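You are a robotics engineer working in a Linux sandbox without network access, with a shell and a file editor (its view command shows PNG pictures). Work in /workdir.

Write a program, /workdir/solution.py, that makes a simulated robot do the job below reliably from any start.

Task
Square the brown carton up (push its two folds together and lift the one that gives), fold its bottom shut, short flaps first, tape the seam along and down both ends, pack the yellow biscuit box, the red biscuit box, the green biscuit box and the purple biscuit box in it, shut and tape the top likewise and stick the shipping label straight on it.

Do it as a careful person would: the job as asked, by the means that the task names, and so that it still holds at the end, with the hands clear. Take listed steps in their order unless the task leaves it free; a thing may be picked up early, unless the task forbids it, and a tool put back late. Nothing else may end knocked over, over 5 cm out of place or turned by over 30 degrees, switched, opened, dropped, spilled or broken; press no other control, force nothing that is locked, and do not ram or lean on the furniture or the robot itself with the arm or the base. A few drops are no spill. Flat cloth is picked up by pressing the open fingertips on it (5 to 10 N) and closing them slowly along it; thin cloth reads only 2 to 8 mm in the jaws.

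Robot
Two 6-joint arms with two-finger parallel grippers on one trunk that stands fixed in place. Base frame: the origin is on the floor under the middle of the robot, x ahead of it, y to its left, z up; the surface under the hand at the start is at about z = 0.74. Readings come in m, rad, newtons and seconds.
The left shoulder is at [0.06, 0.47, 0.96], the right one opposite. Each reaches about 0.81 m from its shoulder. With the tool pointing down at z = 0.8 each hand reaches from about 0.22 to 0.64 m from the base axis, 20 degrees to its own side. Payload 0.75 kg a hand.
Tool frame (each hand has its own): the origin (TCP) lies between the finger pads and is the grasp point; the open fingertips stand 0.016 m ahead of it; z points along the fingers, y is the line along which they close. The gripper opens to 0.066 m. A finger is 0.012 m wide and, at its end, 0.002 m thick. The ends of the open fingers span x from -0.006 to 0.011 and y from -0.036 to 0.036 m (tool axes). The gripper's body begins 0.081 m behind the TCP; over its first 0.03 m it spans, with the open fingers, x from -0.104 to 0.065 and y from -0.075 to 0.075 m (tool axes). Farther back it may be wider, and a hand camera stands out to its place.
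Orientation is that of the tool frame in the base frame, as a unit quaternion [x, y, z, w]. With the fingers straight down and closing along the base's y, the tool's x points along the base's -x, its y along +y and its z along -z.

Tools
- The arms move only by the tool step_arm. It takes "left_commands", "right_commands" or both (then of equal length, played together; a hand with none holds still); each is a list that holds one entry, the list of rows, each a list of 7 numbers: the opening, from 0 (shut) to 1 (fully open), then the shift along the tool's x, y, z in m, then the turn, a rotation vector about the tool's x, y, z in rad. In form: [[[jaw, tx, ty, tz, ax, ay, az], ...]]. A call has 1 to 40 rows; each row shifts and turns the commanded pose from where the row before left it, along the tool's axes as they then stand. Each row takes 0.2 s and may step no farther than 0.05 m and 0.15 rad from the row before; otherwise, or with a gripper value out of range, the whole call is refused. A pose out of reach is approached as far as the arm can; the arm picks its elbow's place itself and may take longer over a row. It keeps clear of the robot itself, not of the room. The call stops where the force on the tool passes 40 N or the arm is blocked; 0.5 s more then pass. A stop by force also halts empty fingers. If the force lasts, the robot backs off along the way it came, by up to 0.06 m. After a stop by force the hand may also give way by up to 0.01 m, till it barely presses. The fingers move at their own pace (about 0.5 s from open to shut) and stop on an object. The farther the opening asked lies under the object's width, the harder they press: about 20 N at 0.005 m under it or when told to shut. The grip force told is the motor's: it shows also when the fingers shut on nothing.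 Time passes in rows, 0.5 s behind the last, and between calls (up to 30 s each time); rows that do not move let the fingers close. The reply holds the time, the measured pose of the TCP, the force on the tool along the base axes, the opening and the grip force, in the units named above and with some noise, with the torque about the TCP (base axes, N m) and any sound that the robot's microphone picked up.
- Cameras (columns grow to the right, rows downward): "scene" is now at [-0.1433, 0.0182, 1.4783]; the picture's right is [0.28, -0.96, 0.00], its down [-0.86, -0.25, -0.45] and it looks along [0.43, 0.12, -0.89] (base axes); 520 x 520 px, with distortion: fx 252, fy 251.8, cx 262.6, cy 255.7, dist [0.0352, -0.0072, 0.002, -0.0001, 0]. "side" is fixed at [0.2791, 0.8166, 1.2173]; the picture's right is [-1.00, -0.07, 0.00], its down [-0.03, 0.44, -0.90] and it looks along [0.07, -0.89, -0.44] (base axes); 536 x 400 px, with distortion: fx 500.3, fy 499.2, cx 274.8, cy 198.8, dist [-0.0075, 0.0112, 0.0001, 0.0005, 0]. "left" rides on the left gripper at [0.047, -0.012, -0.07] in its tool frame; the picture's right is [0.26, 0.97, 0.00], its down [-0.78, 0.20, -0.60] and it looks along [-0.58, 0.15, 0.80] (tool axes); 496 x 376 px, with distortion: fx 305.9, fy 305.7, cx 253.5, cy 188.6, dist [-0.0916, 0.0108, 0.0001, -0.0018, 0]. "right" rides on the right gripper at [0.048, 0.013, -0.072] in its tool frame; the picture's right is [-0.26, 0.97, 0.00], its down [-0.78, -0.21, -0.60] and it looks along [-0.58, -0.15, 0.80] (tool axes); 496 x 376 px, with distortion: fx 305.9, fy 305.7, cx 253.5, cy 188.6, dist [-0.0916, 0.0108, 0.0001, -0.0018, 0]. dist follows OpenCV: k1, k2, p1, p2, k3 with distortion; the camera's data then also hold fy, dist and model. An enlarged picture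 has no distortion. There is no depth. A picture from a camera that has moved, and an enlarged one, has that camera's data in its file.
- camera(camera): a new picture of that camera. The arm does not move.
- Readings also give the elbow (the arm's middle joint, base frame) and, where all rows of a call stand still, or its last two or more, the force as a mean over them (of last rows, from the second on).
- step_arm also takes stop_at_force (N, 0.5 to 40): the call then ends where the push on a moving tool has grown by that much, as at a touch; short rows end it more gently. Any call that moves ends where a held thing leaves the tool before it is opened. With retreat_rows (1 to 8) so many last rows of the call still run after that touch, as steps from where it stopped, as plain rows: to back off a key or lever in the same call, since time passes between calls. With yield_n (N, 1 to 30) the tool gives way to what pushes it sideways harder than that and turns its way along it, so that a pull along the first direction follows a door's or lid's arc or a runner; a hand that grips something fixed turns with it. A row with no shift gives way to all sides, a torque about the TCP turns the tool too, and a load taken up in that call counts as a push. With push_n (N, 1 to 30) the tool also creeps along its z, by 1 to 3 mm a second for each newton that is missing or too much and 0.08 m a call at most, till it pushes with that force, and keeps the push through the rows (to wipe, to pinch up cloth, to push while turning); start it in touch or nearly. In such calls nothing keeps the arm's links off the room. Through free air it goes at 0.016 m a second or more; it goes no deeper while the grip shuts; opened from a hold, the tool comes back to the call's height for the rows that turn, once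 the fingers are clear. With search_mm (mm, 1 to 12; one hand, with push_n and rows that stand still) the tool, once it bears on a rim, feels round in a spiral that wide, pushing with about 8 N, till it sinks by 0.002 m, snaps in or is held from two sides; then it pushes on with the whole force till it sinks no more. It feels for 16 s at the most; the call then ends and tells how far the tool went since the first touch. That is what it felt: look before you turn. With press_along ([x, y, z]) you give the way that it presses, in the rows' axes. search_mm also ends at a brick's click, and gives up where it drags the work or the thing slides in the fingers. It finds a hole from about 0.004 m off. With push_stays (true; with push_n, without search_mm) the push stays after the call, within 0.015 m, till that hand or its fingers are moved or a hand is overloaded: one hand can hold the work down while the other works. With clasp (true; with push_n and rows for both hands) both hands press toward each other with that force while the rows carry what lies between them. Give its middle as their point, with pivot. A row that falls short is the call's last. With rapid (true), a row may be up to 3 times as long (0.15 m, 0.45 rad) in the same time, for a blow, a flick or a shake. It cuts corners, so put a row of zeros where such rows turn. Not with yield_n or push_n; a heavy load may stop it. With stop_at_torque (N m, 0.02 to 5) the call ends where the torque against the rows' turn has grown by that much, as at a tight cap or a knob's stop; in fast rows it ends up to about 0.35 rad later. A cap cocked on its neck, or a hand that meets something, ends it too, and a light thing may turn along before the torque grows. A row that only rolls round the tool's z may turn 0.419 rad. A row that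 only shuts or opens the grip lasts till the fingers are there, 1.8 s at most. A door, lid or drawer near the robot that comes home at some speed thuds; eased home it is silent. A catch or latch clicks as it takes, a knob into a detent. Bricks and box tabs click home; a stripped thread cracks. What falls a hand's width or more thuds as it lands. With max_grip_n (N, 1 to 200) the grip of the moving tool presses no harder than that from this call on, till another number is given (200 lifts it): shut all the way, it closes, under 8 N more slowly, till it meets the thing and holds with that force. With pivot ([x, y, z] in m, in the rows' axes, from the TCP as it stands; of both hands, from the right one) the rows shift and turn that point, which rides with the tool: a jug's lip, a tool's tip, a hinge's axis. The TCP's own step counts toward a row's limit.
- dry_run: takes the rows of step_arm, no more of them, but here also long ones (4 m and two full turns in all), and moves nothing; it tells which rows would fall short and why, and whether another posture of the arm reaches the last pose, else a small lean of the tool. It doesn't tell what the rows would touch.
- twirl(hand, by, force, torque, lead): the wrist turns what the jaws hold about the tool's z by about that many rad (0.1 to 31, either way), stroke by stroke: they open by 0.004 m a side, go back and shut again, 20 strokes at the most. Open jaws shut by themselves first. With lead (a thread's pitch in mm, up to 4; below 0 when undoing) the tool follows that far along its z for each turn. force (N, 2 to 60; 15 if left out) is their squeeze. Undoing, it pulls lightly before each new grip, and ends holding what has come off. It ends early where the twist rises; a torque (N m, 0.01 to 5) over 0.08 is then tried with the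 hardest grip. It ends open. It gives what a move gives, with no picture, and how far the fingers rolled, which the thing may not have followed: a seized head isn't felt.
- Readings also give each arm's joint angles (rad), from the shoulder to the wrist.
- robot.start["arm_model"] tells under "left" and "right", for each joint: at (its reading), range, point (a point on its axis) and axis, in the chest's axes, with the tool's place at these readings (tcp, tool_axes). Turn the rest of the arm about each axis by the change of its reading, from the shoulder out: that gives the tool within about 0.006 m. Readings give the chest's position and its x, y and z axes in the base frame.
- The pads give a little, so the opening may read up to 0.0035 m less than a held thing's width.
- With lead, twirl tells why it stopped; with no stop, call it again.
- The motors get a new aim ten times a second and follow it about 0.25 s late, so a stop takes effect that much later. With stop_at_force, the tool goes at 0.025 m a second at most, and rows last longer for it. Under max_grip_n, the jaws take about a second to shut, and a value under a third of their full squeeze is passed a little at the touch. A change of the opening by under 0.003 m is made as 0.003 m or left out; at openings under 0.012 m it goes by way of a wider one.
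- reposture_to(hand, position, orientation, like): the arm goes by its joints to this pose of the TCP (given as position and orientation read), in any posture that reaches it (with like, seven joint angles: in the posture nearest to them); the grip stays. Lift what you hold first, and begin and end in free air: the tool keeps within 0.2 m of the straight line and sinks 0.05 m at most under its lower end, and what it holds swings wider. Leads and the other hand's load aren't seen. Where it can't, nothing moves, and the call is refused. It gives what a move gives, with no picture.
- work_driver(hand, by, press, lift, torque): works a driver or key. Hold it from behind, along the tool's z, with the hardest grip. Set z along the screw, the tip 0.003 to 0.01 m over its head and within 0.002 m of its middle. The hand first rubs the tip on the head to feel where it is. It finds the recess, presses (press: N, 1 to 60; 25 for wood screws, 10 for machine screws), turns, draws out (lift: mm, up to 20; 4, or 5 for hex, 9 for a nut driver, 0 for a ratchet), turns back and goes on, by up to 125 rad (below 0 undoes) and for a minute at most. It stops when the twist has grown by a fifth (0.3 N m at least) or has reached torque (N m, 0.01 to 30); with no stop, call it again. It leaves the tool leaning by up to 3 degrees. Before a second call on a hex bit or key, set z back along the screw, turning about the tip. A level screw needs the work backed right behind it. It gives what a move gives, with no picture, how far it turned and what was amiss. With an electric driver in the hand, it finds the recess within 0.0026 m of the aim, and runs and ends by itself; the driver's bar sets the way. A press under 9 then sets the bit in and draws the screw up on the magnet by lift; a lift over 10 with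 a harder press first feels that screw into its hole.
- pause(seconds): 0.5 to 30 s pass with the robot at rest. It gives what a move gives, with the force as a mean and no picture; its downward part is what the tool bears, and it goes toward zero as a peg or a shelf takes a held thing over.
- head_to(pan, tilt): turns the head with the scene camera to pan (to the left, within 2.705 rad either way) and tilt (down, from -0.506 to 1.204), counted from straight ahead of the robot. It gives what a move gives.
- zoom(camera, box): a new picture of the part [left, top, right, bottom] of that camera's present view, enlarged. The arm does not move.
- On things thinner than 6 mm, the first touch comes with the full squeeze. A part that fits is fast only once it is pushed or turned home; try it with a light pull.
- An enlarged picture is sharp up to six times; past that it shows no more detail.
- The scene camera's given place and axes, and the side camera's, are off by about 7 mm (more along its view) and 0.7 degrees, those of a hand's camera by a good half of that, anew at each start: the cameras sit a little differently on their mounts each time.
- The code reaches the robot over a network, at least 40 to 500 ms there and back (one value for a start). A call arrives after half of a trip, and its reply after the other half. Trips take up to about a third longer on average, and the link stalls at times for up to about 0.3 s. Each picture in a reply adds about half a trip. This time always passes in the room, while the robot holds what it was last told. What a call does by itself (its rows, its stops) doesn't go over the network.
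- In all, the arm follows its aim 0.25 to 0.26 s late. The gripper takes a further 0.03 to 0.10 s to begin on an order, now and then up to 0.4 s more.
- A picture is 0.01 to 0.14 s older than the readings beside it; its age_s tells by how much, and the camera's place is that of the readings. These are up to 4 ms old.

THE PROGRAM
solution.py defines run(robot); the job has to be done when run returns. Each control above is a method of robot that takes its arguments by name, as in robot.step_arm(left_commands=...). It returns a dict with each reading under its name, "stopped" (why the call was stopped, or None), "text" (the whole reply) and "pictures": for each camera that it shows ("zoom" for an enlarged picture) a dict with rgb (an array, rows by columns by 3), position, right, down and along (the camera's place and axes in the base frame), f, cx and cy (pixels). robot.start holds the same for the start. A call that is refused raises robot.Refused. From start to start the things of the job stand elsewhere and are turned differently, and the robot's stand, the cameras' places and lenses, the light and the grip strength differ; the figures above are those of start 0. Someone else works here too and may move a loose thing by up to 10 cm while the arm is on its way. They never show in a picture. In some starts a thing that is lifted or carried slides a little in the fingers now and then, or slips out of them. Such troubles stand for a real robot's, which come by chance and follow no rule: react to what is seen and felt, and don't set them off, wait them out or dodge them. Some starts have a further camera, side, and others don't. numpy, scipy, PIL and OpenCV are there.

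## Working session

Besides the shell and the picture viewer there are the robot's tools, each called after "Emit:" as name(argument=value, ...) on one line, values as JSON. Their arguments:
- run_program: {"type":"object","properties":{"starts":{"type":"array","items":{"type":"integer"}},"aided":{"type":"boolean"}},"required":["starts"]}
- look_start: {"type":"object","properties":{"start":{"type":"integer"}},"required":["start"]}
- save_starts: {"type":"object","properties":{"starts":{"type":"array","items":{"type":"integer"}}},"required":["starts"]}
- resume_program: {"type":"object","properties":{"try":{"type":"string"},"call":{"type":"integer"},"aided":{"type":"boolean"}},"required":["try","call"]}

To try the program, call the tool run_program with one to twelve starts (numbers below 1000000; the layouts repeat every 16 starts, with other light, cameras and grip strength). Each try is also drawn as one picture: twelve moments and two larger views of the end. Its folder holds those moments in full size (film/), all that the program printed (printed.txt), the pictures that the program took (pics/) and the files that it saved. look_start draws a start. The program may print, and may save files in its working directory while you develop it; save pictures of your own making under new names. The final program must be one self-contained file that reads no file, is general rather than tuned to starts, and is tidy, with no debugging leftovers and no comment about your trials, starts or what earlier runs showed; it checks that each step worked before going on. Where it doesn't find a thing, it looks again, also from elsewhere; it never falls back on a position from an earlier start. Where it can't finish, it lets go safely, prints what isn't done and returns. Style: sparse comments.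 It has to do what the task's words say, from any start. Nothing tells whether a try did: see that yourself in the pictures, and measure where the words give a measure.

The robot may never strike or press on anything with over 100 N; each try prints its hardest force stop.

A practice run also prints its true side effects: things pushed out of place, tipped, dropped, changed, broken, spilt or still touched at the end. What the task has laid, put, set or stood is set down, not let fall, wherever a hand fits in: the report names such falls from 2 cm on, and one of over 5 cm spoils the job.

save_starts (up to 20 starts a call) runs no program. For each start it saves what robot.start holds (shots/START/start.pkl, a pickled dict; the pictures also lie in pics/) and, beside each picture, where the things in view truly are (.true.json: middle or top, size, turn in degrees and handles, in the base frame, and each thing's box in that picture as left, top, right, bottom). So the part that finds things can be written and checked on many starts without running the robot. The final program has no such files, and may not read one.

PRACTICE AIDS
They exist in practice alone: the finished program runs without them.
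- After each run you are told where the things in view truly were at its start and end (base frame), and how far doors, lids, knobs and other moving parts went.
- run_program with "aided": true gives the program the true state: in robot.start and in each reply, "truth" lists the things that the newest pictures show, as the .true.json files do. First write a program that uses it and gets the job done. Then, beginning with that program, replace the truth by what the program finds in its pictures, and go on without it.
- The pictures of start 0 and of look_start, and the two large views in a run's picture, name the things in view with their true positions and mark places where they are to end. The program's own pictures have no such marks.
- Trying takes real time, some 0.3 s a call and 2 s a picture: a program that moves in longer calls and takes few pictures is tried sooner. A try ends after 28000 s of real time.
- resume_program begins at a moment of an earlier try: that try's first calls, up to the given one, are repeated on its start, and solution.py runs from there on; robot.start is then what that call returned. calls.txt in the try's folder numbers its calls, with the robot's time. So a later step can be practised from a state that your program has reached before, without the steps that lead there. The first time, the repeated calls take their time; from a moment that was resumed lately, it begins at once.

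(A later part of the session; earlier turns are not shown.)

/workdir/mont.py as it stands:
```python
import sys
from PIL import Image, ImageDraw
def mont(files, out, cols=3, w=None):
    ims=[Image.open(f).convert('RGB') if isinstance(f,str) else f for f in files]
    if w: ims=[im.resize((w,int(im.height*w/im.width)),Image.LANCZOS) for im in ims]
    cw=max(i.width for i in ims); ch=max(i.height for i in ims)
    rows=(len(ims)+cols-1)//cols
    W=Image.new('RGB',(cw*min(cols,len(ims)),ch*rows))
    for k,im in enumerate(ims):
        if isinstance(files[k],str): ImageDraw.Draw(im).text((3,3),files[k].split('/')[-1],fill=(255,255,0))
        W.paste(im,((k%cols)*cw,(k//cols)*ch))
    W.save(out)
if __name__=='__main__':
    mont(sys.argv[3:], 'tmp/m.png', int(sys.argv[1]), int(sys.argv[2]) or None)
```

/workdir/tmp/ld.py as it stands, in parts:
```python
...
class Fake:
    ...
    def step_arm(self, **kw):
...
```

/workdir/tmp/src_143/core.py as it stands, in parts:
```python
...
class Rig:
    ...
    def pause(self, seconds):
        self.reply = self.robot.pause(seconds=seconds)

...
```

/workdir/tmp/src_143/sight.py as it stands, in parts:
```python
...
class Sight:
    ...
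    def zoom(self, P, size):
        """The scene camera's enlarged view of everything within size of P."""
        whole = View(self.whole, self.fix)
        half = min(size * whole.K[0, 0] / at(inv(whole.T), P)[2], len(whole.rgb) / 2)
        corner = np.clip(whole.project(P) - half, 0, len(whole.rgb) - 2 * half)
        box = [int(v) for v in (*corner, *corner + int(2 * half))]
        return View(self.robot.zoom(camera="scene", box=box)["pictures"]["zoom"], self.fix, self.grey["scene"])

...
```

```bash
cd /workdir && cat > solution.py <<'EOF'
import numpy as np
from scipy.spatial.transform import Rotation as Rot
def run(robot):
    r = robot.start
    R = {h: Rot.from_quat(r[h + "_orientation"]).as_matrix() for h in ("left", "right")}
    def go(left, right, n):
        rows = lambda h, jaw, d: [[jaw, *(R[h].T @ np.array(d) / n), 0, 0, 0]] * n
        return rows("left", 0, left), rows("right", 1, right)
    a, b = go([0, 0.002, 0.0365], [0, -0.009, 0.047], 6)
    c, d = go([0, 0.028, 0.011], [0, -0.028, 0.011], 4)
    for l, rr in ((a + c, b + d), go([0, 0.01, 0], [0, -0.01, 0], 1), go([0, 0.02, 0.12], [0, -0.02, 0.08], 8)):
        r = robot.step_arm(left_commands=[[list(map(float, x)) for x in l]], right_commands=[[list(map(float, x)) for x in rr]])
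        print(r["stopped"], r["left_position"], r["left_ft_force"], r["right_position"], r["right_ft_force"])
        robot.zoom(camera="scene", box=[230, 170, 370, 310])
    robot.pause(seconds=3)
    robot.zoom(camera="scene", box=[230, 170, 370, 310])
EOF
```

```text
(no output)
```

Emit:
resume_program(try="143_start150", call=184, aided=true)

```text
start 150: the program ran to its end; ended at 304 s after 8 calls; force stops 0; side effects: none; picture: runs/146_start150/film.png
truly, at the start (base frame, m): brown carton middle [0.367, -0.024, 0.742], turned -114.0 degrees; yellow biscuit box middle [0.523, 0.175, 0.756], turned 85.0 degrees; brown carton inside top [0.331, -0.008, 0.811], turned -114.0 degrees; red biscuit box middle [0.538, 0.074, 0.756], turned -81.0 degrees; green biscuit box middle [0.541, -0.07, 0.756], turned -31.0 degrees; purple biscuit box middle [0.534, -0.194, 0.756], turned -35.0 degrees; shipping label middle [0.345, 0.192, 0.815], turned -82.0 degrees; label feeder middle [0.382, 0.197, 0.777], turned -82.0 degrees; brown carton left bottom flap middle [0.31, 0.037, 0.748], turned to 0.0 degrees (shut 90.0, open 0.0); brown carton left wall middle [0.38, 0.006, 0.748], turned to 2.0 degrees (shut 90.0, open 0.0); brown carton front bottom flap middle [0.294, 0.009, 0.742], turned to 0.0 degrees (shut 90.0, open 0.0); brown carton back bottom flap middle [0.239, -0.115, 0.75], turned to 0.0 degrees (shut 90.0, open 0.0); brown carton back wall middle [0.313, -0.147, 0.75], turned to 178.0 degrees (shut 90.0, open 0.0); brown carton right bottom flap middle [0.23, -0.146, 0.744], turned to -0.0 degrees (shut 90.0, open 0.0); cashew cookie middle [0.341, 0.337, 0.759], turned 4.0 degrees; chocolate tart middle [0.283,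 0.337, 0.759], turned -90.0 degrees
truly, at the end (base frame, m): brown carton middle [0.316, -0.073, 0.742], turned -83.0 degrees; yellow biscuit box middle [0.523, 0.175, 0.756], turned 85.0 degrees; red biscuit box middle [0.538, 0.074, 0.756], turned -81.0 degrees; green biscuit box middle [0.541, -0.07, 0.756], turned -31.0 degrees; purple biscuit box middle [0.534, -0.194, 0.756], turned -35.0 degrees; shipping label middle [0.345, 0.192, 0.815], turned -82.0 degrees; brown carton left wall middle [0.303, 0.028, 0.811], turned to 89.6 degrees (shut 90.0, open 0.0); brown carton left bottom flap middle [0.227, 0.018, 0.811], turned to 0.0 degrees (shut 90.0, open 0.0); brown carton left top flap middle [0.378, 0.038, 0.811], turned to 0.0 degrees (shut 90.0, open 0.0); brown carton back wall middle [0.316, -0.073, 0.88], turned to 90.4 degrees (shut 90.0, open 0.0); brown carton back bottom flap middle [0.236, -0.084, 0.88], turned to 0.0 degrees (shut 90.0, open 0.0); brown carton back top flap middle [0.395, -0.063, 0.88], turned to 0.0 degrees (shut 90.0, open 0.0); brown carton front bottom flap middle [0.236, -0.083, 0.742], turned to 0.1 degrees (shut 90.0, open 0.0); label feeder middle [0.382, 0.197, 0.777], turned -82.0 degrees; brown carton right wall middle [0.329, -0.174, 0.811], turned to 89.6 degrees (shut 90.0, open 0.0); brown carton right bottom flap middle [0.253, -0.184, 0.811], turned to -0.0 degrees (shut 90.0, open 0.0)
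truly, parts that move: brown carton left bottom flap turns from 90 (shut) to 0 (open) degrees: 0 at the start, 0 to 0 on the way, 0 at the end; brown carton left wall turns from 90 (shut) to 0 (open) degrees: 2 at the start, 2 to 110.2 on the way, 89.6 at the end; brown carton front bottom flap turns from 90 (shut) to 0 (open) degrees: 0 at the start, 0 to 0.1 on the way, 0.1 at the end; brown carton back bottom flap turns from 90 (shut) to 0 (open) degrees: 0 at the start, 0 to 0 on the way, 0 at the end; brown carton back wall turns from 90 (shut) to 0 (open) degrees: 178 at the start, 69.8 to 178 on the way, 90.4 at the end; brown carton right bottom flap turns from 90 (shut) to 0 (open) degrees: -0 at the start, -0 to -0 on the way, -0 at the end; brown carton right wall turns from 90 (shut) to 0 (open) degrees: 110.2 at the start, 89.6 to 110.2 on the way, 89.6 at the end; brown carton left top flap turns from 90 (shut) to 0 (open) degrees: 0 at the start, 0 to 0 on the way, 0 at the end
None [0.2852, 0.0293, 0.8052] [2.8, -7.7, -6.1] [0.3209, -0.2236, 0.9562] [6.6, 6.0, 0.4]
None [0.2855, 0.0409, 0.806] [3.0, -8.5, -5.5] [0.3203, -0.2331, 0.9569] [5.1, 4.9, 0.2]
None [0.288, 0.0522, 0.896] [1.9, 0.0, -3.8] [0.3184, -0.2538, 1.0214] [0.1, -0.3, -5.3]
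```

```bash
cd /workdir && ./F; diff tmp/final_143.py solution.py; python3 mont.py 2 600 $(ls runs/146_start150/pics/*zoom.png | tail -4)
```

```text
2510 lines 
1525c1525
<             self.both(fold, (way[-1][0], 0, 0.04, 0.05), speed=0.1)
---
>             self.both(fold, (way[-1][0], 0, 0.04, max(0.05, way[-1][3])), speed=0.1)
1570c1570,1575
<         withdraw((88, 0, 0.002, 0.002, roll), (82, 0, 0.006, 0.002, roll), (78, 0, 0.03, 0.002))
---
>         # If the fold has slid off the left fingertip, that hand rests on the carton's upper edge and has to rise first.
>         height = tips()[0, 2] - table[1]
>         if height > 0.026:
>             withdraw((90, 0, 0.002, height + 0.004), (90, 0, 0.03, height + 0.015))
>         else:
>             withdraw((88, 0, 0.002, 0.002, roll), (82, 0, 0.006, 0.002, roll), (78, 0, 0.03, 0.002))
```

View /workdir/tmp/m.png

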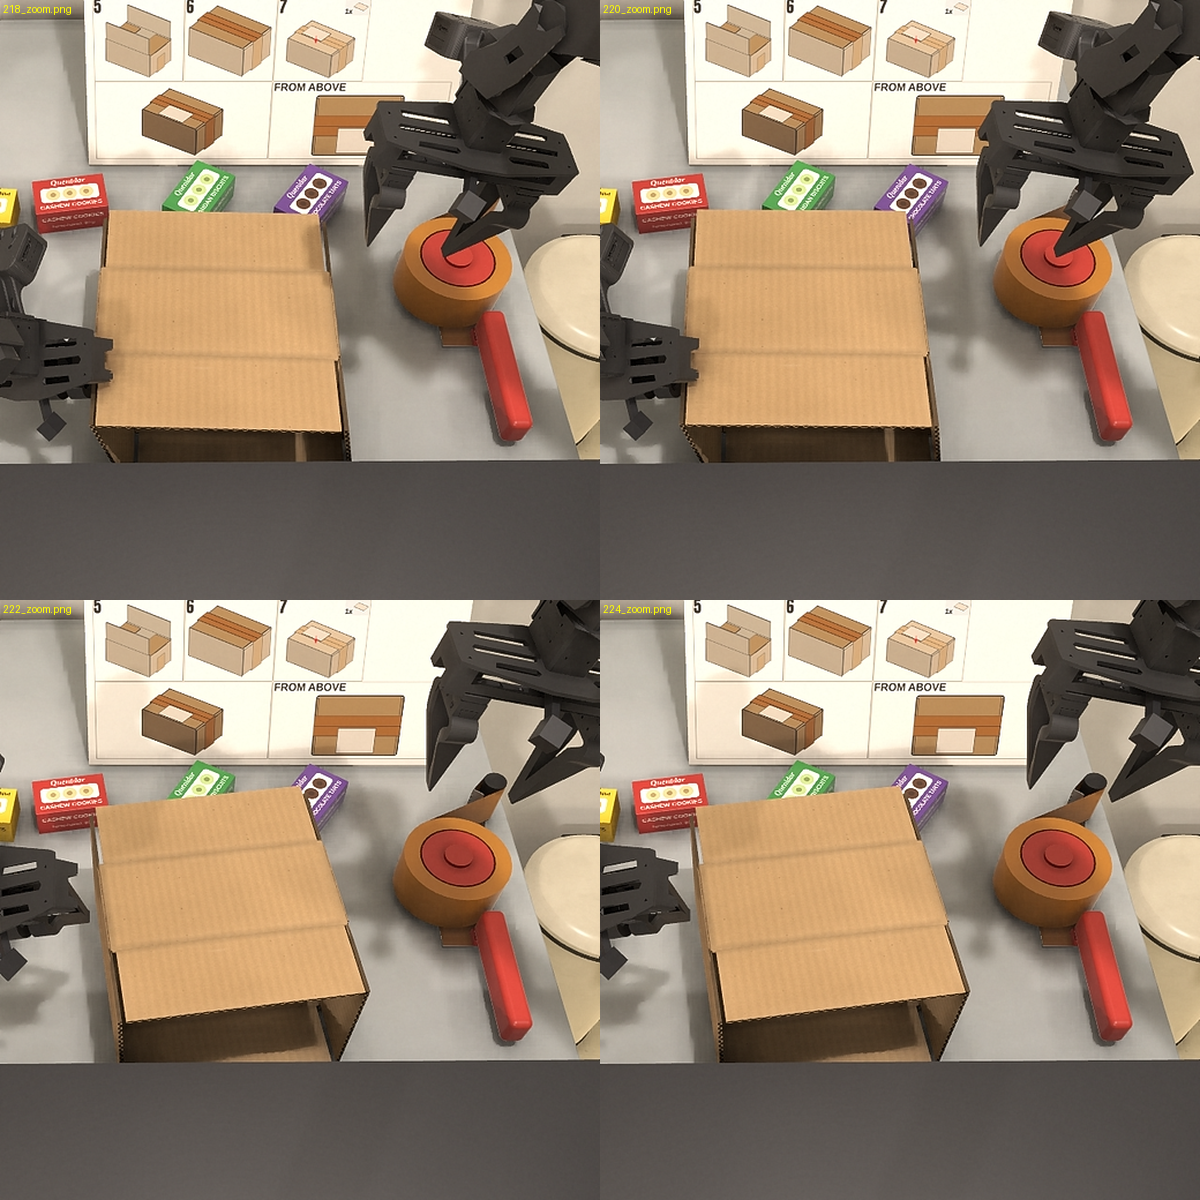

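```bash
cd /workdir && ./F && cp solution.py tmp/final_147.py && cp -r src tmp/src_147 && python3 -m pyflakes solution.py; awk 'length>140' solution.py | wc -l; grep -n "note(\|open(" solution.py | head
```

```text
2510 lines 
0
python3.13: No module named pyflakes
```

Emit:
run_program(starts=[153,154,155,156,157,158,159,160,161,162,165,166])

```text
start 153: the program ran to its end; ended at 1476 s after 771 calls; force stops 0; side effects: none; picture: runs/147_start153/film.png
truly, at the start (base frame, m): brown carton middle [0.333, -0.03, 0.742], turned -92.0 degrees; yellow biscuit box middle [0.448, 0.117, 0.756], turned -18.0 degrees; brown carton inside top [0.294, -0.028, 0.811], turned -92.0 degrees; red biscuit box middle [0.585, 0.002, 0.756], turned 97.0 degrees; green biscuit box middle [0.578, -0.109, 0.756], turned 19.0 degrees; purple biscuit box middle [0.591, -0.203, 0.756], turned -3.0 degrees; shipping label middle [0.541, 0.221, 0.815], turned -87.0 degrees; brown carton back top flap middle [0.408, -0.168, 0.75], turned to 0.0 degrees (shut 90.0, open 0.0); brown carton back wall middle [0.328, -0.165, 0.75], turned to 178.0 degrees (shut 90.0, open 0.0); brown carton back bottom flap middle [0.248, -0.162, 0.75], turned to 0.0 degrees (shut 90.0, open 0.0); red tape gun middle [0.446, -0.322, 0.769], turned 4.0 degrees; brown carton front top flap middle [0.413, -0.033, 0.742], turned to 0.0 degrees (shut 90.0, open 0.0); brown carton left top flap middle [0.411, 0.0, 0.748], turned to 0.0 degrees (shut 90.0, open 0.0); brown carton left wall middle [0.334, 0.003, 0.748], turned to 2.0 degrees (shut 90.0, open 0.0); brown carton front bottom flap middle [0.253, -0.027, 0.742], turned to 0.0 degrees (shut 90.0, open 0.0); brown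 carton left bottom flap middle [0.258, 0.006, 0.748], turned to 0.0 degrees (shut 90.0, open 0.0)
truly, at the end (base frame, m): brown carton middle [0.43, 0.0, 0.787], turned -62.0 degrees; yellow biscuit box middle [0.354, 0.033, 0.764], turned -153.0 degrees; brown carton inside top [0.368, -0.032, 0.748], turned -62.0 degrees; red biscuit box middle [0.385, -0.019, 0.76], turned -155.0 degrees; green biscuit box middle [0.416, -0.077, 0.764], turned 21.0 degrees; purple biscuit box middle [0.382, -0.022, 0.793], turned 27.0 degrees; shipping label middle [0.336, -0.046, 0.835], turned -152.0 degrees; cashew cookie middle [0.333, 0.453, 0.759], turned -90.0 degrees; black thumb nut middle [0.3, 0.563, 0.749], turned -90.0 degrees; tiffin handle middle [0.37, 0.595, 0.769], turned -90.0 degrees; baked pineapple tart middle [0.333, 0.395, 0.759], turned 4.0 degrees; baked pineapple tart middle [0.391, 0.453, 0.759], turned 51.0 degrees; chocolate tart middle [0.391, 0.395, 0.759], turned -43.0 degrees; chocolate tart middle [0.333, 0.337, 0.759], turned -90.0 degrees; chocolate tart middle [0.449, 0.453, 0.759], turned 4.0 degrees; cashew cookie middle [0.391, 0.337, 0.759], turned 4.0 degrees
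truly, parts that move: brown carton back top flap turns from 90 (shut) to 0 (open) degrees: 0 at the start, -0.6 to 90.4 on the way, 90.3 at the end; brown carton back wall turns from 90 (shut) to 0 (open) degrees: 178 at the start, 45 to 178 on the way, 89.8 at the end; brown carton back bottom flap turns from 90 (shut) to 0 (open) degrees: 0 at the start, -1.1 to 90.4 on the way, 90 at the end; brown carton front top flap turns from 90 (shut) to 0 (open) degrees: 0 at the start, -74 to 90.4 on the way, 90 at the end; brown carton left top flap turns from 90 (shut) to 0 (open) degrees: 0 at the start, -0.2 to 134.6 on the way, 90 at the end; brown carton left wall turns from 90 (shut) to 0 (open) degrees: 2 at the start, 2 to 135 on the way, 90.2 at the end; brown carton front bottom flap turns from 90 (shut) to 0 (open) degrees: 0 at the start, -2.4 to 90.4 on the way, 90 at the end; brown carton left bottom flap turns from 90 (shut) to 0 (open) degrees: 0 at the start, 0 to 142.3 on the way, 89.7 at the end
While packing the boxes: the red box has been moved.
Done.

start 154: the program ran to its end; ended at 1511 s after 789 calls; force stops 0; side effects: none; picture: runs/147_start154/film.png
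truly, at the start (base frame, m): brown carton middle [0.335, -0.001, 0.742], turned -83.0 degrees; yellow biscuit box middle [0.562, 0.095, 0.756], turned 179.0 degrees; brown carton inside top [0.295, -0.005, 0.811], turned -83.0 degrees; red biscuit box middle [0.645, 0.204, 0.756], turned 90.0 degrees; green biscuit box middle [0.542, -0.033, 0.756], turned 80.0 degrees; purple biscuit box middle [0.574, -0.139, 0.756], turned 3.0 degrees; shipping label middle [0.47, 0.246, 0.815], turned -92.0 degrees; brown carton back wall middle [0.35, -0.135, 0.75], turned to 178.0 degrees (shut 90.0, open 0.0); brown carton back bottom flap middle [0.271, -0.144, 0.75], turned to 0.0 degrees (shut 90.0, open 0.0); brown carton back top flap middle [0.43, -0.126, 0.75], turned to 0.0 degrees (shut 90.0, open 0.0); brown carton left wall middle [0.331, 0.032, 0.748], turned to 2.0 degrees (shut 90.0, open 0.0); brown carton front bottom flap middle [0.255, -0.01, 0.742], turned to 0.0 degrees (shut 90.0, open 0.0); brown carton front top flap middle [0.414, 0.008, 0.742], turned to 0.0 degrees (shut 90.0, open 0.0); brown carton left bottom flap middle [0.255, 0.023, 0.748], turned to 0.0 degrees (shut 90.0, open 0.0); label feeder middle [0.507, 0.245, 0.777], turned -92.0 degrees; brown carton left top flap middle [0.407, 0.04, 0.748], turned to 0.0 degrees (shut 90.0, open 0.0)
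truly, at the end (base frame, m): brown carton middle [0.433, -0.003, 0.787], turned -63.0 degrees; yellow biscuit box middle [0.357, 0.039, 0.764], turned -152.0 degrees; brown carton inside top [0.371, -0.034, 0.748], turned -63.0 degrees; red biscuit box middle [0.385, -0.021, 0.76], turned -158.0 degrees; green biscuit box middle [0.41, -0.08, 0.764], turned 22.0 degrees; purple biscuit box middle [0.388, -0.03, 0.793], turned 24.0 degrees; shipping label middle [0.344, -0.048, 0.835], turned -152.0 degrees; cashew cookie middle [0.333, 0.503, 0.759], turned -90.0 degrees; baked pineapple tart middle [0.333, 0.445, 0.759], turned 4.0 degrees; baked pineapple tart middle [0.391, 0.503, 0.759], turned 51.0 degrees; chocolate tart middle [0.333, 0.387, 0.759], turned -90.0 degrees; chocolate tart middle [0.391, 0.445, 0.759], turned -43.0 degrees; black thumb nut middle [0.3, 0.613, 0.749], turned -90.0 degrees; tiffin handle middle [0.37, 0.645, 0.769], turned -90.0 degrees; cashew cookie middle [0.391, 0.387, 0.759], turned 4.0 degrees; chocolate tart middle [0.449, 0.503, 0.759], turned 4.0 degrees
truly, parts that move: brown carton back wall turns from 90 (shut) to 0 (open) degrees: 178 at the start, 45 to 178 on the way, 89.6 at the end; brown carton back bottom flap turns from 90 (shut) to 0 (open) degrees: 0 at the start, 0 to 90.4 on the way, 90 at the end; brown carton back top flap turns from 90 (shut) to 0 (open) degrees: 0 at the start, -0.5 to 90.4 on the way, 90.3 at the end; brown carton left wall turns from 90 (shut) to 0 (open) degrees: 2 at the start, 2 to 135 on the way, 90.4 at the end; brown carton front bottom flap turns from 90 (shut) to 0 (open) degrees: 0 at the start, -2.5 to 90.4 on the way, 90 at the end; brown carton front top flap turns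 from 90 (shut) to 0 (open) degrees: 0 at the start, -74.2 to 90.4 on the way, 90 at the end; brown carton left bottom flap turns from 90 (shut) to 0 (open) degrees: 0 at the start, -1.3 to 141.8 on the way, 89.7 at the end; brown carton left top flap turns from 90 (shut) to 0 (open) degrees: 0 at the start, -1.9 to 134.7 on the way, 90 at the end
Done.

start 155: the program ran to its end; ended at 1671 s after 854 calls; force stops 0; side effects: none; picture: runs/147_start155/film.png
truly, at the start (base frame, m): brown carton middle [0.316, -0.116, 0.742], turned -103.0 degrees; yellow biscuit box middle [0.323, 0.062, 0.756], turned -27.0 degrees; brown carton inside top [0.278, -0.107, 0.811], turned -103.0 degrees; red biscuit box middle [0.526, -0.102, 0.756], turned -23.0 degrees; green biscuit box middle [0.531, -0.201, 0.756], turned -23.0 degrees; purple biscuit box middle [0.451, -0.306, 0.756], turned 47.0 degrees; shipping label middle [0.483, 0.1, 0.815], turned -83.0 degrees; brown carton left wall middle [0.324, -0.084, 0.748], turned to 2.0 degrees (shut 90.0, open 0.0); label feeder middle [0.521, 0.105, 0.777], turned -83.0 degrees; brown carton left bottom flap middle [0.249, -0.067, 0.748], turned to 0.0 degrees (shut 90.0, open 0.0); brown carton left top flap middle [0.398, -0.102, 0.748], turned to 0.0 degrees (shut 90.0, open 0.0); cashew cookie middle [0.341, 0.237, 0.759], turned 4.0 degrees; cashew cookie middle [0.399, 0.237, 0.759], turned 51.0 degrees; chocolate tart middle [0.283, 0.237, 0.759], turned -90.0 degrees; brown carton front bottom flap middle [0.238, -0.098, 0.742], turned to 0.0 degrees (shut 90.0, open 0.0); baked pineapple tart middle [0.457, 0.237, 0.759], turned -43.0 degrees
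truly, at the end (base frame, m): brown carton middle [0.433, 0.001, 0.787], turned -62.0 degrees; yellow biscuit box middle [0.352, 0.035, 0.764], turned 28.0 degrees; brown carton inside top [0.372, -0.032, 0.748], turned -62.0 degrees; red biscuit box middle [0.388, -0.015, 0.76], turned 25.0 degrees; green biscuit box middle [0.414, -0.08, 0.764], turned -158.0 degrees; purple biscuit box middle [0.388, -0.02, 0.793], turned 26.0 degrees; shipping label middle [0.395, -0.014, 0.835], turned -151.0 degrees; tiffin handle middle [0.32, 0.495, 0.769], turned -90.0 degrees; black thumb nut middle [0.25, 0.463, 0.749], turned -90.0 degrees; red tape gun middle [0.359, -0.442, 0.769], turned -17.0 degrees; cashew cookie middle [0.283, 0.353, 0.759], turned -90.0 degrees; baked pineapple tart middle [0.341, 0.353, 0.759], turned 51.0 degrees; yellow tiffin tier middle [0.295, 0.65, 0.755], turned 0.0 degrees; tiffin carrier base middle [0.44, 0.5, 0.803], turned -90.0 degrees; chocolate tart middle [0.399, 0.353, 0.759], turned 4.0 degrees; baked pineapple tart middle [0.283, 0.295, 0.759], turned 4.0 degrees
truly, parts that move: brown carton left wall turns from 90 (shut) to 0 (open) degrees: 2 at the start, 2 to 135 on the way, 90.5 at the end; brown carton left bottom flap turns from 90 (shut) to 0 (open) degrees: 0 at the start, -0.5 to 141.9 on the way, 89.7 at the end; brown carton left top flap turns from 90 (shut) to 0 (open) degrees: 0 at the start, -0.8 to 134.7 on the way, 89.8 at the end; brown carton front bottom flap turns from 90 (shut) to 0 (open) degrees: 0 at the start, -0.8 to 90.4 on the way, 90 at the end; brown carton back top flap turns from 90 (shut) to 0 (open) degrees: 0 at the start, -0.5 to 90.4 on the way, 90.2 at the end; brown carton back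 wall turns from 90 (shut) to 0 (open) degrees: 178 at the start, 45 to 178 on the way, 89.5 at the end; brown carton back bottom flap turns from 90 (shut) to 0 (open) degrees: 0 at the start, -0.7 to 90.4 on the way, 90 at the end; brown carton front top flap turns from 90 (shut) to 0 (open) degrees: 0 at the start, -73.7 to 90.4 on the way, 90.2 at the end
While squaring the carton: the yellow box has been moved.
While packing the boxes: stopped in row 7 (right hand): the held thing left the tool; the commanded pose is now the measured one.
Done.

start 156: the program ran to its end; ended at 1743 s after 798 calls; force stops 0; side effects: none; picture: runs/147_start156/film.png
truly, at the start (base frame, m): brown carton middle [0.38, 0.102, 0.742], turned -90.0 degrees; yellow biscuit box middle [0.565, 0.163, 0.756], turned 2.0 degrees; brown carton inside top [0.34, 0.102, 0.811], turned -90.0 degrees; red biscuit box middle [0.565, 0.079, 0.756], turned -1.0 degrees; green biscuit box middle [0.565, -0.005, 0.756], turned 1.0 degrees; purple biscuit box middle [0.552, -0.08, 0.756], turned 15.0 degrees; shipping label middle [0.483, 0.3, 0.815], turned -90.0 degrees; brown carton back wall middle [0.38, -0.032, 0.75], turned to 178.0 degrees (shut 90.0, open 0.0); brown carton back bottom flap middle [0.3, -0.032, 0.75], turned to 0.0 degrees (shut 90.0, open 0.0); label feeder middle [0.521, 0.3, 0.777], turned -90.0 degrees; brown carton left wall middle [0.38, 0.135, 0.748], turned to 2.0 degrees (shut 90.0, open 0.0); brown carton back top flap middle [0.46, -0.032, 0.75], turned to 0.0 degrees (shut 90.0, open 0.0); brown carton left bottom flap middle [0.304, 0.135, 0.748], turned to 0.0 degrees (shut 90.0, open 0.0); red tape gun middle [0.434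, -0.227, 0.769], turned 0.0 degrees; brown carton left top flap middle [0.456, 0.135, 0.748], turned to 0.0 degrees (shut 90.0, open 0.0); brown carton front bottom flap middle [0.3, 0.102, 0.742], turned to 0.0 degrees (shut 90.0, open 0.0)
truly, at the end (base frame, m): brown carton middle [0.431, 0.006, 0.787], turned -61.0 degrees; yellow biscuit box middle [0.352, 0.041, 0.764], turned 29.0 degrees; brown carton inside top [0.37, -0.028, 0.748], turned -61.0 degrees; red biscuit box middle [0.382, -0.012, 0.76], turned 29.0 degrees; green biscuit box middle [0.416, -0.066, 0.764], turned 25.0 degrees; purple biscuit box middle [0.383, -0.017, 0.793], turned 28.0 degrees; shipping label middle [0.343, -0.044, 0.835], turned -151.0 degrees; baked pineapple tart middle [0.333, 0.495, 0.759], turned 4.0 degrees; cashew cookie middle [0.333, 0.553, 0.759], turned -90.0 degrees; chocolate tart middle [0.333, 0.437, 0.759], turned -90.0 degrees; chocolate tart middle [0.391, 0.495, 0.759], turned -43.0 degrees; baked pineapple tart middle [0.391, 0.553, 0.759], turned 51.0 degrees; cashew cookie middle [0.391, 0.437, 0.759], turned 4.0 degrees; black thumb nut middle [0.3, 0.663, 0.749], turned -90.0 degrees; tart board middle [0.42, 0.495, 0.744], turned -90.0 degrees; chocolate tart middle [0.449, 0.495, 0.759], turned 51.0 degrees
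truly, parts that move: brown carton back wall turns from 90 (shut) to 0 (open) degrees: 178 at the start, 45 to 178 on the way, 89.9 at the end; brown carton back bottom flap turns from 90 (shut) to 0 (open) degrees: 0 at the start, -0.7 to 90.4 on the way, 90 at the end; brown carton left wall turns from 90 (shut) to 0 (open) degrees: 2 at the start, 2 to 135 on the way, 90.1 at the end; brown carton back top flap turns from 90 (shut) to 0 (open) degrees: 0 at the start, -0.4 to 90.4 on the way, 90.3 at the end; brown carton left bottom flap turns from 90 (shut) to 0 (open) degrees: 0 at the start, -0.8 to 142 on the way, 89.7 at the end; brown carton left top flap turns from 90 (shut) to 0 (open) degrees: 0 at the start, -0.2 to 134.6 on the way, 90 at the end; brown carton front bottom flap turns from 90 (shut) to 0 (open) degrees: 0 at the start, -1.6 to 90.4 on the way, 90 at the end; brown carton front top flap turns from 90 (shut) to 0 (open) degrees: 0 at the start, -73.9 to 90.4 on the way, 90 at the end
Done.

start 157: the program ran to its end; ended at 1727 s after 807 calls; force stops 0; side effects: none; picture: runs/147_start157/film.png
truly, at the start (base frame, m): brown carton middle [0.386, -0.029, 0.742], turned -95.0 degrees; yellow biscuit box middle [0.396, 0.13, 0.756], turned -12.0 degrees; brown carton inside top [0.347, -0.025, 0.811], turned -95.0 degrees; red biscuit box middle [0.569, -0.09, 0.756], turned -87.0 degrees; green biscuit box middle [0.568, -0.182, 0.756], turned -11.0 degrees; purple biscuit box middle [0.569, -0.263, 0.756], turned -7.0 degrees; shipping label middle [0.521, 0.156, 0.815], turned -126.0 degrees; chocolate tart middle [0.333, 0.287, 0.759], turned -90.0 degrees; brown carton left bottom flap middle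 [0.313, 0.01, 0.748], turned to 0.0 degrees (shut 90.0, open 0.0); brown carton back wall middle [0.375, -0.163, 0.75], turned to 178.0 degrees (shut 90.0, open 0.0); cashew cookie middle [0.391, 0.287, 0.759], turned 4.0 degrees; brown carton left wall middle [0.389, 0.004, 0.748], turned to 2.0 degrees (shut 90.0, open 0.0); brown carton back bottom flap middle [0.296, -0.157, 0.75], turned to 0.0 degrees (shut 90.0, open 0.0); brown carton back top flap middle [0.455, -0.17, 0.75], turned to 0.0 degrees (shut 90.0, open 0.0); brown carton front bottom flap middle [0.306, -0.022, 0.742], turned to 0.0 degrees (shut 90.0, open 0.0); cashew cookie middle [0.449, 0.287, 0.759], turned 51.0 degrees
truly, at the end (base frame, m): brown carton middle [0.428, 0.0, 0.787], turned -62.0 degrees; yellow biscuit box middle [0.348, 0.033, 0.764], turned 25.0 degrees; brown carton inside top [0.367, -0.033, 0.748], turned -62.0 degrees; red biscuit box middle [0.381, -0.018, 0.76], turned -151.0 degrees; green biscuit box middle [0.412, -0.08, 0.764], turned 24.0 degrees; purple biscuit box middle [0.382, -0.022, 0.793], turned 27.0 degrees; shipping label middle [0.337, -0.05, 0.835], turned -152.0 degrees; tiffin handle middle [0.37, 0.545, 0.769], turned -90.0 degrees; black thumb nut middle [0.3, 0.513, 0.749], turned -90.0 degrees; cashew cookie middle [0.333, 0.403, 0.759], turned -90.0 degrees; baked pineapple tart middle [0.391, 0.403, 0.759], turned 51.0 degrees; baked pineapple tart middle [0.333, 0.345, 0.759], turned 4.0 degrees; chocolate tart middle [0.391, 0.345, 0.759], turned -43.0 degrees; chocolate tart middle [0.449, 0.403, 0.759], turned 4.0 degrees; chocolate tart middle [0.333, 0.287, 0.759], turned -90.0 degrees; red tape gun middle [0.428, -0.379, 0.769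], turned -6.0 degrees
truly, parts that move: brown carton left bottom flap turns from 90 (shut) to 0 (open) degrees: 0 at the start, -1.6 to 142.1 on the way, 89.7 at the end; brown carton back wall turns from 90 (shut) to 0 (open) degrees: 178 at the start, 45 to 178 on the way, 89.8 at the end; brown carton left wall turns from 90 (shut) to 0 (open) degrees: 2 at the start, 2 to 135 on the way, 90.2 at the end; brown carton back bottom flap turns from 90 (shut) to 0 (open) degrees: 0 at the start, -0.9 to 90.4 on the way, 90 at the end; brown carton back top flap turns from 90 (shut) to 0 (open) degrees: 0 at the start, -1.5 to 90.4 on the way, 90.3 at the end; brown carton front bottom flap turns from 90 (shut) to 0 (open) degrees: 0 at the start, -1.8 to 90.4 on the way, 90 at the end; brown carton left top flap turns from 90 (shut) to 0 (open) degrees: 0 at the start, 0 to 134.6 on the way, 90 at the end; brown carton front top flap turns from 90 (shut) to 0 (open) degrees: 0 at the start, -74.3 to 90.4 on the way, 90 at the end
While packing the boxes: the green box has been moved.
Done.

start 158: the program ran to its end; ended at 2097 s after 1111 calls; force stops 0; side effects: parcel label is still touched; picture: runs/147_start158/film.png
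truly, at the start (base frame, m): brown carton middle [0.352, 0.121, 0.742], turned -85.0 degrees; yellow biscuit box middle [0.601, 0.156, 0.756], turned -3.0 degrees; brown carton inside top [0.312, 0.117, 0.811], turned -85.0 degrees; red biscuit box middle [0.565, 0.079, 0.756], turned -1.0 degrees; green biscuit box middle [0.576, -0.008, 0.756], turned 27.0 degrees; purple biscuit box middle [0.583, -0.091, 0.756], turned -177.0 degrees; shipping label middle [0.535, 0.296, 0.815], turned -99.0 degrees; brown carton left top flap middle [0.424, 0.161, 0.748], turned to 0.0 degrees (shut 90.0, open 0.0); brown carton left wall middle [0.349, 0.154, 0.748], turned to 2.0 degrees (shut 90.0, open 0.0); label feeder middle [0.572, 0.29, 0.777], turned -99.0 degrees; brown carton front top flap middle [0.431, 0.129, 0.742], turned to 0.0 degrees (shut 90.0, open 0.0); brown carton back bottom flap middle [0.284, -0.021, 0.75], turned to 0.0 degrees (shut 90.0, open 0.0); brown carton right bottom flap middle [0.291, -0.053, 0.744], turned to -0.0 degrees (shut 90.0, open 0.0); cashew cookie middle [0.391, 0.437, 0.759], turned 4.0 degrees; brown carton left bottom flap middle [0.273, 0.146, 0.748], turned to 0.0 degrees (shut 90.0, open 0.0); brown carton back wall middle [0.364, -0.013, 0.75], turned to 178.0 degrees (shut 90.0, open 0.0)
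truly, at the end (base frame, m): brown carton middle [0.423, 0.013, 0.787], turned -61.0 degrees; yellow biscuit box middle [0.345, 0.047, 0.764], turned 31.0 degrees; brown carton inside top [0.362, -0.02, 0.748], turned -61.0 degrees; red biscuit box middle [0.376, -0.003, 0.76], turned 28.0 degrees; green biscuit box middle [0.409, -0.066, 0.764], turned 25.0 degrees; purple biscuit box middle [0.376, -0.01, 0.793], turned -153.0 degrees; shipping label middle [0.26, 0.489, 1.039], turned 1.0 degrees; baked pineapple tart middle [0.333, 0.495, 0.759], turned 4.0 degrees; cashew cookie middle [0.333, 0.553, 0.759], turned -90.0 degrees; chocolate tart middle [0.333, 0.437, 0.759], turned -90.0 degrees; chocolate tart middle [0.391, 0.495, 0.759], turned -43.0 degrees; baked pineapple tart middle [0.391, 0.553, 0.759], turned 51.0 degrees; cashew cookie middle [0.391, 0.437, 0.759], turned 4.0 degrees; black thumb nut middle [0.3, 0.663, 0.749], turned -90.0 degrees; tart board middle [0.42, 0.495, 0.744], turned -90.0 degrees; chocolate tart middle [0.449, 0.495, 0.759], turned 51.0 degrees
truly, parts that move: brown carton left top flap turns from 90 (shut) to 0 (open) degrees: 0 at the start, -0.3 to 134.5 on the way, 90 at the end; brown carton left wall turns from 90 (shut) to 0 (open) degrees: 2 at the start, 2 to 135 on the way, 90.4 at the end; brown carton front top flap turns from 90 (shut) to 0 (open) degrees: 0 at the start, -75 to 90.4 on the way, 89.8 at the end; brown carton back bottom flap turns from 90 (shut) to 0 (open) degrees: 0 at the start, -0.8 to 90.4 on the way, 90 at the end; brown carton right bottom flap turns from 90 (shut) to 0 (open) degrees: -0 at the start, -0 to 141.7 on the way, 89.7 at the end; brown carton left bottom flap turns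 from 90 (shut) to 0 (open) degrees: 0 at the start, -1.2 to 142.3 on the way, 89.7 at the end; brown carton back wall turns from 90 (shut) to 0 (open) degrees: 178 at the start, 45 to 178 on the way, 89.6 at the end; brown carton right wall turns from 90 (shut) to 0 (open) degrees: 2 at the start, 2 to 135 on the way, 90.4 at the end
While taping the bottom: stopped in row 14 (right hand): the held thing left the tool; the commanded pose is now the measured one.
While sticking the label on: the label is not on the carton.
While sticking the label on: the label is not on the carton.
While sticking the label on: the label is not on the carton.
While sticking the label on: the label is not on the carton.
While sticking the label on: the label is not on the carton.
Stopped because the label is not on the carton. Not done: sticking the label on.

start 159: the program ran to its end; ended at 1731 s after 861 calls; force stops 0; side effects: none; picture: runs/147_start159/film.png
truly, at the start (base frame, m): brown carton middle [0.287, 0.097, 0.742], turned -64.0 degrees; yellow biscuit box middle [0.284, 0.282, 0.756], turned -77.0 degrees; brown carton inside top [0.251, 0.08, 0.811], turned -64.0 degrees; red biscuit box middle [0.523, 0.06, 0.756], turned 114.0 degrees; green biscuit box middle [0.538, -0.086, 0.756], turned 123.0 degrees; purple biscuit box middle [0.477, 0.183, 0.756], turned 13.0 degrees; shipping label middle [0.493, 0.319, 0.815], turned -92.0 degrees; label feeder middle [0.531, 0.318, 0.777], turned -92.0 degrees; cashew cookie middle [0.399, 0.437, 0.759], turned 51.0 degrees; cashew cookie middle [0.341, 0.437, 0.759], turned 4.0 degrees; baked pineapple tart middle [0.457, 0.437, 0.759], turned -43.0 degrees; chocolate tart middle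 [0.283, 0.437, 0.759], turned -90.0 degrees; brown carton left top flap middle [0.341, 0.16, 0.748], turned to 0.0 degrees (shut 90.0, open 0.0); chocolate tart middle [0.399, 0.495, 0.759], turned 51.0 degrees; chocolate tart middle [0.341, 0.495, 0.759], turned -43.0 degrees; cashew cookie middle [0.457, 0.495, 0.759], turned -43.0 degrees
truly, at the end (base frame, m): brown carton middle [0.431, 0.003, 0.787], turned -61.0 degrees; yellow biscuit box middle [0.35, 0.038, 0.764], turned -148.0 degrees; brown carton inside top [0.371, -0.031, 0.748], turned -61.0 degrees; red biscuit box middle [0.378, -0.017, 0.76], turned -151.0 degrees; green biscuit box middle [0.414, -0.075, 0.764], turned 23.0 degrees; purple biscuit box middle [0.386, -0.02, 0.793], turned 28.0 degrees; shipping label middle [0.34, -0.049, 0.835], turned -152.0 degrees; baked pineapple tart middle [0.283, 0.495, 0.759], turned 4.0 degrees; cashew cookie middle [0.283, 0.553, 0.759], turned -90.0 degrees; chocolate tart middle [0.283, 0.437, 0.759], turned -90.0 degrees; chocolate tart middle [0.341, 0.495, 0.759], turned -43.0 degrees; baked pineapple tart middle [0.341, 0.553, 0.759], turned 51.0 degrees; cashew cookie middle [0.341, 0.437, 0.759], turned 4.0 degrees; chocolate tart middle [0.399, 0.495, 0.759], turned 51.0 degrees; tart board middle [0.37, 0.495, 0.744], turned -90.0 degrees; chocolate tart middle [0.399, 0.553, 0.759], turned 4.0 degrees
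truly, parts that move: brown carton left top flap turns from 90 (shut) to 0 (open) degrees: 0 at the start, -0.9 to 134.7 on the way, 90 at the end; brown carton front top flap turns from 90 (shut) to 0 (open) degrees: 0 at the start, -74.5 to 90.4 on the way, 90 at the end; brown carton left wall turns from 90 (shut) to 0 (open) degrees: 2 at the start, 2 to 135 on the way, 90.6 at the end; brown carton back top flap turns from 90 (shut) to 0 (open) degrees: 0 at the start, -0.6 to 90.4 on the way, 90.3 at the end; brown carton left bottom flap turns from 90 (shut) to 0 (open) degrees: 0 at the start, -0.4 to 141.8 on the way, 89.7 at the end; brown carton front bottom flap turns from 90 (shut) to 0 (open) degrees: 0 at the start, -0.7 to 90.4 on the way, 90 at the end; brown carton back wall turns from 90 (shut) to 0 (open) degrees: 178 at the start, 45 to 178 on the way, 89.4 at the end; brown carton back bottom flap turns from 90 (shut) to 0 (open) degrees: 0 at the start, -0.3 to 90.4 on the way, 90 at the end
Done.

start 160: the program ran to its end; ended at 1803 s after 835 calls; force stops 0; side effects: none; picture: runs/147_start160/film.png
truly, at the start (base frame, m): yellow biscuit box middle [0.527, 0.162, 0.756], turned 110.0 degrees; brown carton inside top [0.212, 0.024, 0.811], turned -102.0 degrees; red biscuit box middle [0.4, 0.151, 0.756], turned 57.0 degrees; green biscuit box middle [0.523, 0.033, 0.756], turned -115.0 degrees; purple biscuit box middle [0.419, -0.078, 0.756], turned 0.0 degrees; shipping label middle [0.362, 0.313, 0.815], turned -91.0 degrees; brown carton left top flap middle [0.332, 0.032, 0.748], turned to 0.0 degrees (shut 90.0, open 0.0); brown carton front top flap middle [0.33, 0.0, 0.742], turned to 0.0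 degrees (shut 90.0, open 0.0); label feeder middle [0.4, 0.312, 0.777], turned -91.0 degrees; brown carton back top flap middle [0.302, -0.133, 0.75], turned to 0.0 degrees (shut 90.0, open 0.0); brown carton left wall middle [0.258, 0.048, 0.748], turned to 2.0 degrees (shut 90.0, open 0.0); brown carton back wall middle [0.224, -0.116, 0.75], turned to 178.0 degrees (shut 90.0, open 0.0); baked pineapple tart middle [0.407, 0.437, 0.759], turned -43.0 degrees; cashew cookie middle [0.349, 0.437, 0.759], turned 51.0 degrees; red tape gun middle [0.368, -0.222, 0.769], turned 7.0 degrees; cashew cookie middle [0.291, 0.437, 0.759], turned 4.0 degrees
truly, at the end (base frame, m): brown carton middle [0.432, 0.002, 0.787], turned -62.0 degrees; yellow biscuit box middle [0.355, 0.041, 0.764], turned -148.0 degrees; brown carton inside top [0.371, -0.03, 0.748], turned -62.0 degrees; red biscuit box middle [0.388, -0.012, 0.76], turned 27.0 degrees; green biscuit box middle [0.418, -0.075, 0.764], turned 22.0 degrees; purple biscuit box middle [0.387, -0.02, 0.793], turned 27.0 degrees; shipping label middle [0.399, -0.017, 0.835], turned -152.0 degrees; chocolate tart middle [0.291, 0.495, 0.759], turned -43.0 degrees; baked pineapple tart middle [0.233, 0.495, 0.759], turned 4.0 degrees; cashew cookie middle [0.291, 0.437, 0.759], turned 4.0 degrees; baked pineapple tart middle [0.291, 0.553, 0.759], turned 51.0 degrees; chocolate tart middle [0.233, 0.437, 0.759], turned -90.0 degrees; cashew cookie middle [0.233, 0.553, 0.759], turned -90.0 degrees; chocolate tart middle [0.349, 0.495, 0.759], turned 51.0 degrees; cashew cookie middle [0.349, 0.437, 0.759], turned 51.0 degrees; chocolate tart middle [0.349, 0.553, 0.759], turned 4.0 degrees
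truly, parts that move: brown carton left top flap turns from 90 (shut) to 0 (open) degrees: 0 at the start, -0.6 to 134.6 on the way, 89.8 at the end; brown carton front top flap turns from 90 (shut) to 0 (open) degrees: 0 at the start, -74.3 to 90.4 on the way, 90.1 at the end; brown carton back top flap turns from 90 (shut) to 0 (open) degrees: 0 at the start, 0 to 90.4 on the way, 90.1 at the end; brown carton left wall turns from 90 (shut) to 0 (open) degrees: 2 at the start, 2 to 135 on the way, 90.2 at the end; brown carton back wall turns from 90 (shut) to 0 (open) degrees: 178 at the start, 45 to 178 on the way, 89.8 at the end; brown carton left bottom flap turns from 90 (shut) to 0 (open) degrees: 0 at the start, -1 to 142.6 on the way, 89.7 at the end; brown carton back bottom flap turns from 90 (shut) to 0 (open) degrees: 0 at the start, -0.6 to 90.4 on the way, 90 at the end; brown carton front bottom flap turns from 90 (shut) to 0 (open) degrees: 0 at the start, -1.2 to 90.4 on the way, 90 at the end
Done.

start 161: the program ran to its end; ended at 1580 s after 813 calls; force stops 0; side effects: none; picture: runs/147_start161/film.png
truly, at the start (base frame, m): brown carton middle [0.295, -0.024, 0.742], turned -98.0 degrees; yellow biscuit box middle [0.493, 0.064, 0.756], turned -78.0 degrees; brown carton inside top [0.256, -0.019, 0.811], turned -98.0 degrees; red biscuit box middle [0.543, -0.03, 0.756], turned 8.0 degrees; green biscuit box middle [0.464, -0.177, 0.756], turned -4.0 degrees; purple biscuit box middle [0.566, -0.171, 0.756], turned 99.0 degrees; shipping label middle [0.4, 0.187, 0.815], turned -91.0 degrees; label feeder middle [0.438, 0.187, 0.777], turned -91.0 degrees; brown carton left wall middle [0.3, 0.008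, 0.748], turned to 2.0 degrees (shut 90.0, open 0.0); brown carton back wall middle [0.277, -0.158, 0.75], turned to 178.0 degrees (shut 90.0, open 0.0); brown carton back top flap middle [0.357, -0.169, 0.75], turned to 0.0 degrees (shut 90.0, open 0.0); brown carton left bottom flap middle [0.224, 0.018, 0.748], turned to 0.0 degrees (shut 90.0, open 0.0); brown carton left top flap middle [0.375, -0.002, 0.748], turned to 0.0 degrees (shut 90.0, open 0.0); cashew cookie middle [0.341, 0.337, 0.759], turned 4.0 degrees; chocolate tart middle [0.283, 0.337, 0.759], turned -90.0 degrees; brown carton right top flap middle [0.348, -0.2, 0.744], turned to -0.0 degrees (shut 90.0, open 0.0)
truly, at the end (base frame, m): brown carton middle [0.429, 0.001, 0.787], turned -62.0 degrees; yellow biscuit box middle [0.354, 0.035, 0.764], turned 30.0 degrees; brown carton inside top [0.368, -0.031, 0.748], turned -62.0 degrees; red biscuit box middle [0.383, -0.02, 0.76], turned 28.0 degrees; green biscuit box middle [0.414, -0.08, 0.764], turned 22.0 degrees; purple biscuit box middle [0.384, -0.02, 0.793], turned 29.0 degrees; shipping label middle [0.337, -0.047, 0.835], turned -152.0 degrees; cashew cookie middle [0.283, 0.453, 0.759], turned -90.0 degrees; tiffin handle middle [0.32, 0.595, 0.769], turned -90.0 degrees; baked pineapple tart middle [0.341, 0.453, 0.759], turned 51.0 degrees; black thumb nut middle [0.25, 0.563, 0.749], turned -90.0 degrees; baked pineapple tart middle [0.283, 0.395, 0.759], turned 4.0 degrees; chocolate tart middle [0.341, 0.395, 0.759], turned -43.0 degrees; chocolate tart middle [0.399, 0.453, 0.759], turned 4.0 degrees; chocolate tart middle [0.283, 0.337, 0.759], turned -90.0 degrees; chocolate tart middle [0.399, 0.395, 0.759], turned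 51.0 degrees
truly, parts that move: brown carton left wall turns from 90 (shut) to 0 (open) degrees: 2 at the start, 2 to 135 on the way, 90.1 at the end; brown carton back wall turns from 90 (shut) to 0 (open) degrees: 178 at the start, 45 to 178 on the way, 89.9 at the end; brown carton back top flap turns from 90 (shut) to 0 (open) degrees: 0 at the start, -0.7 to 90.4 on the way, 90.3 at the end; brown carton left bottom flap turns from 90 (shut) to 0 (open) degrees: 0 at the start, -2.1 to 142.1 on the way, 89.7 at the end; brown carton left top flap turns from 90 (shut) to 0 (open) degrees: 0 at the start, -0.3 to 134.7 on the way, 90 at the end; brown carton right top flap turns from 90 (shut) to 0 (open) degrees: -0 at the start, -0.3 to 134.6 on the way, 90 at the end; brown carton right wall turns from 90 (shut) to 0 (open) degrees: 2 at the start, 2 to 135 on the way, 90.1 at the end; brown carton front top flap turns from 90 (shut) to 0 (open) degrees: 0 at the start, -75.1 to 90.4 on the way, 90 at the end
Done.

start 162: the program ran to its end; ended at 1527 s after 819 calls; force stops 0; side effects: none; picture: runs/147_start162/film.png
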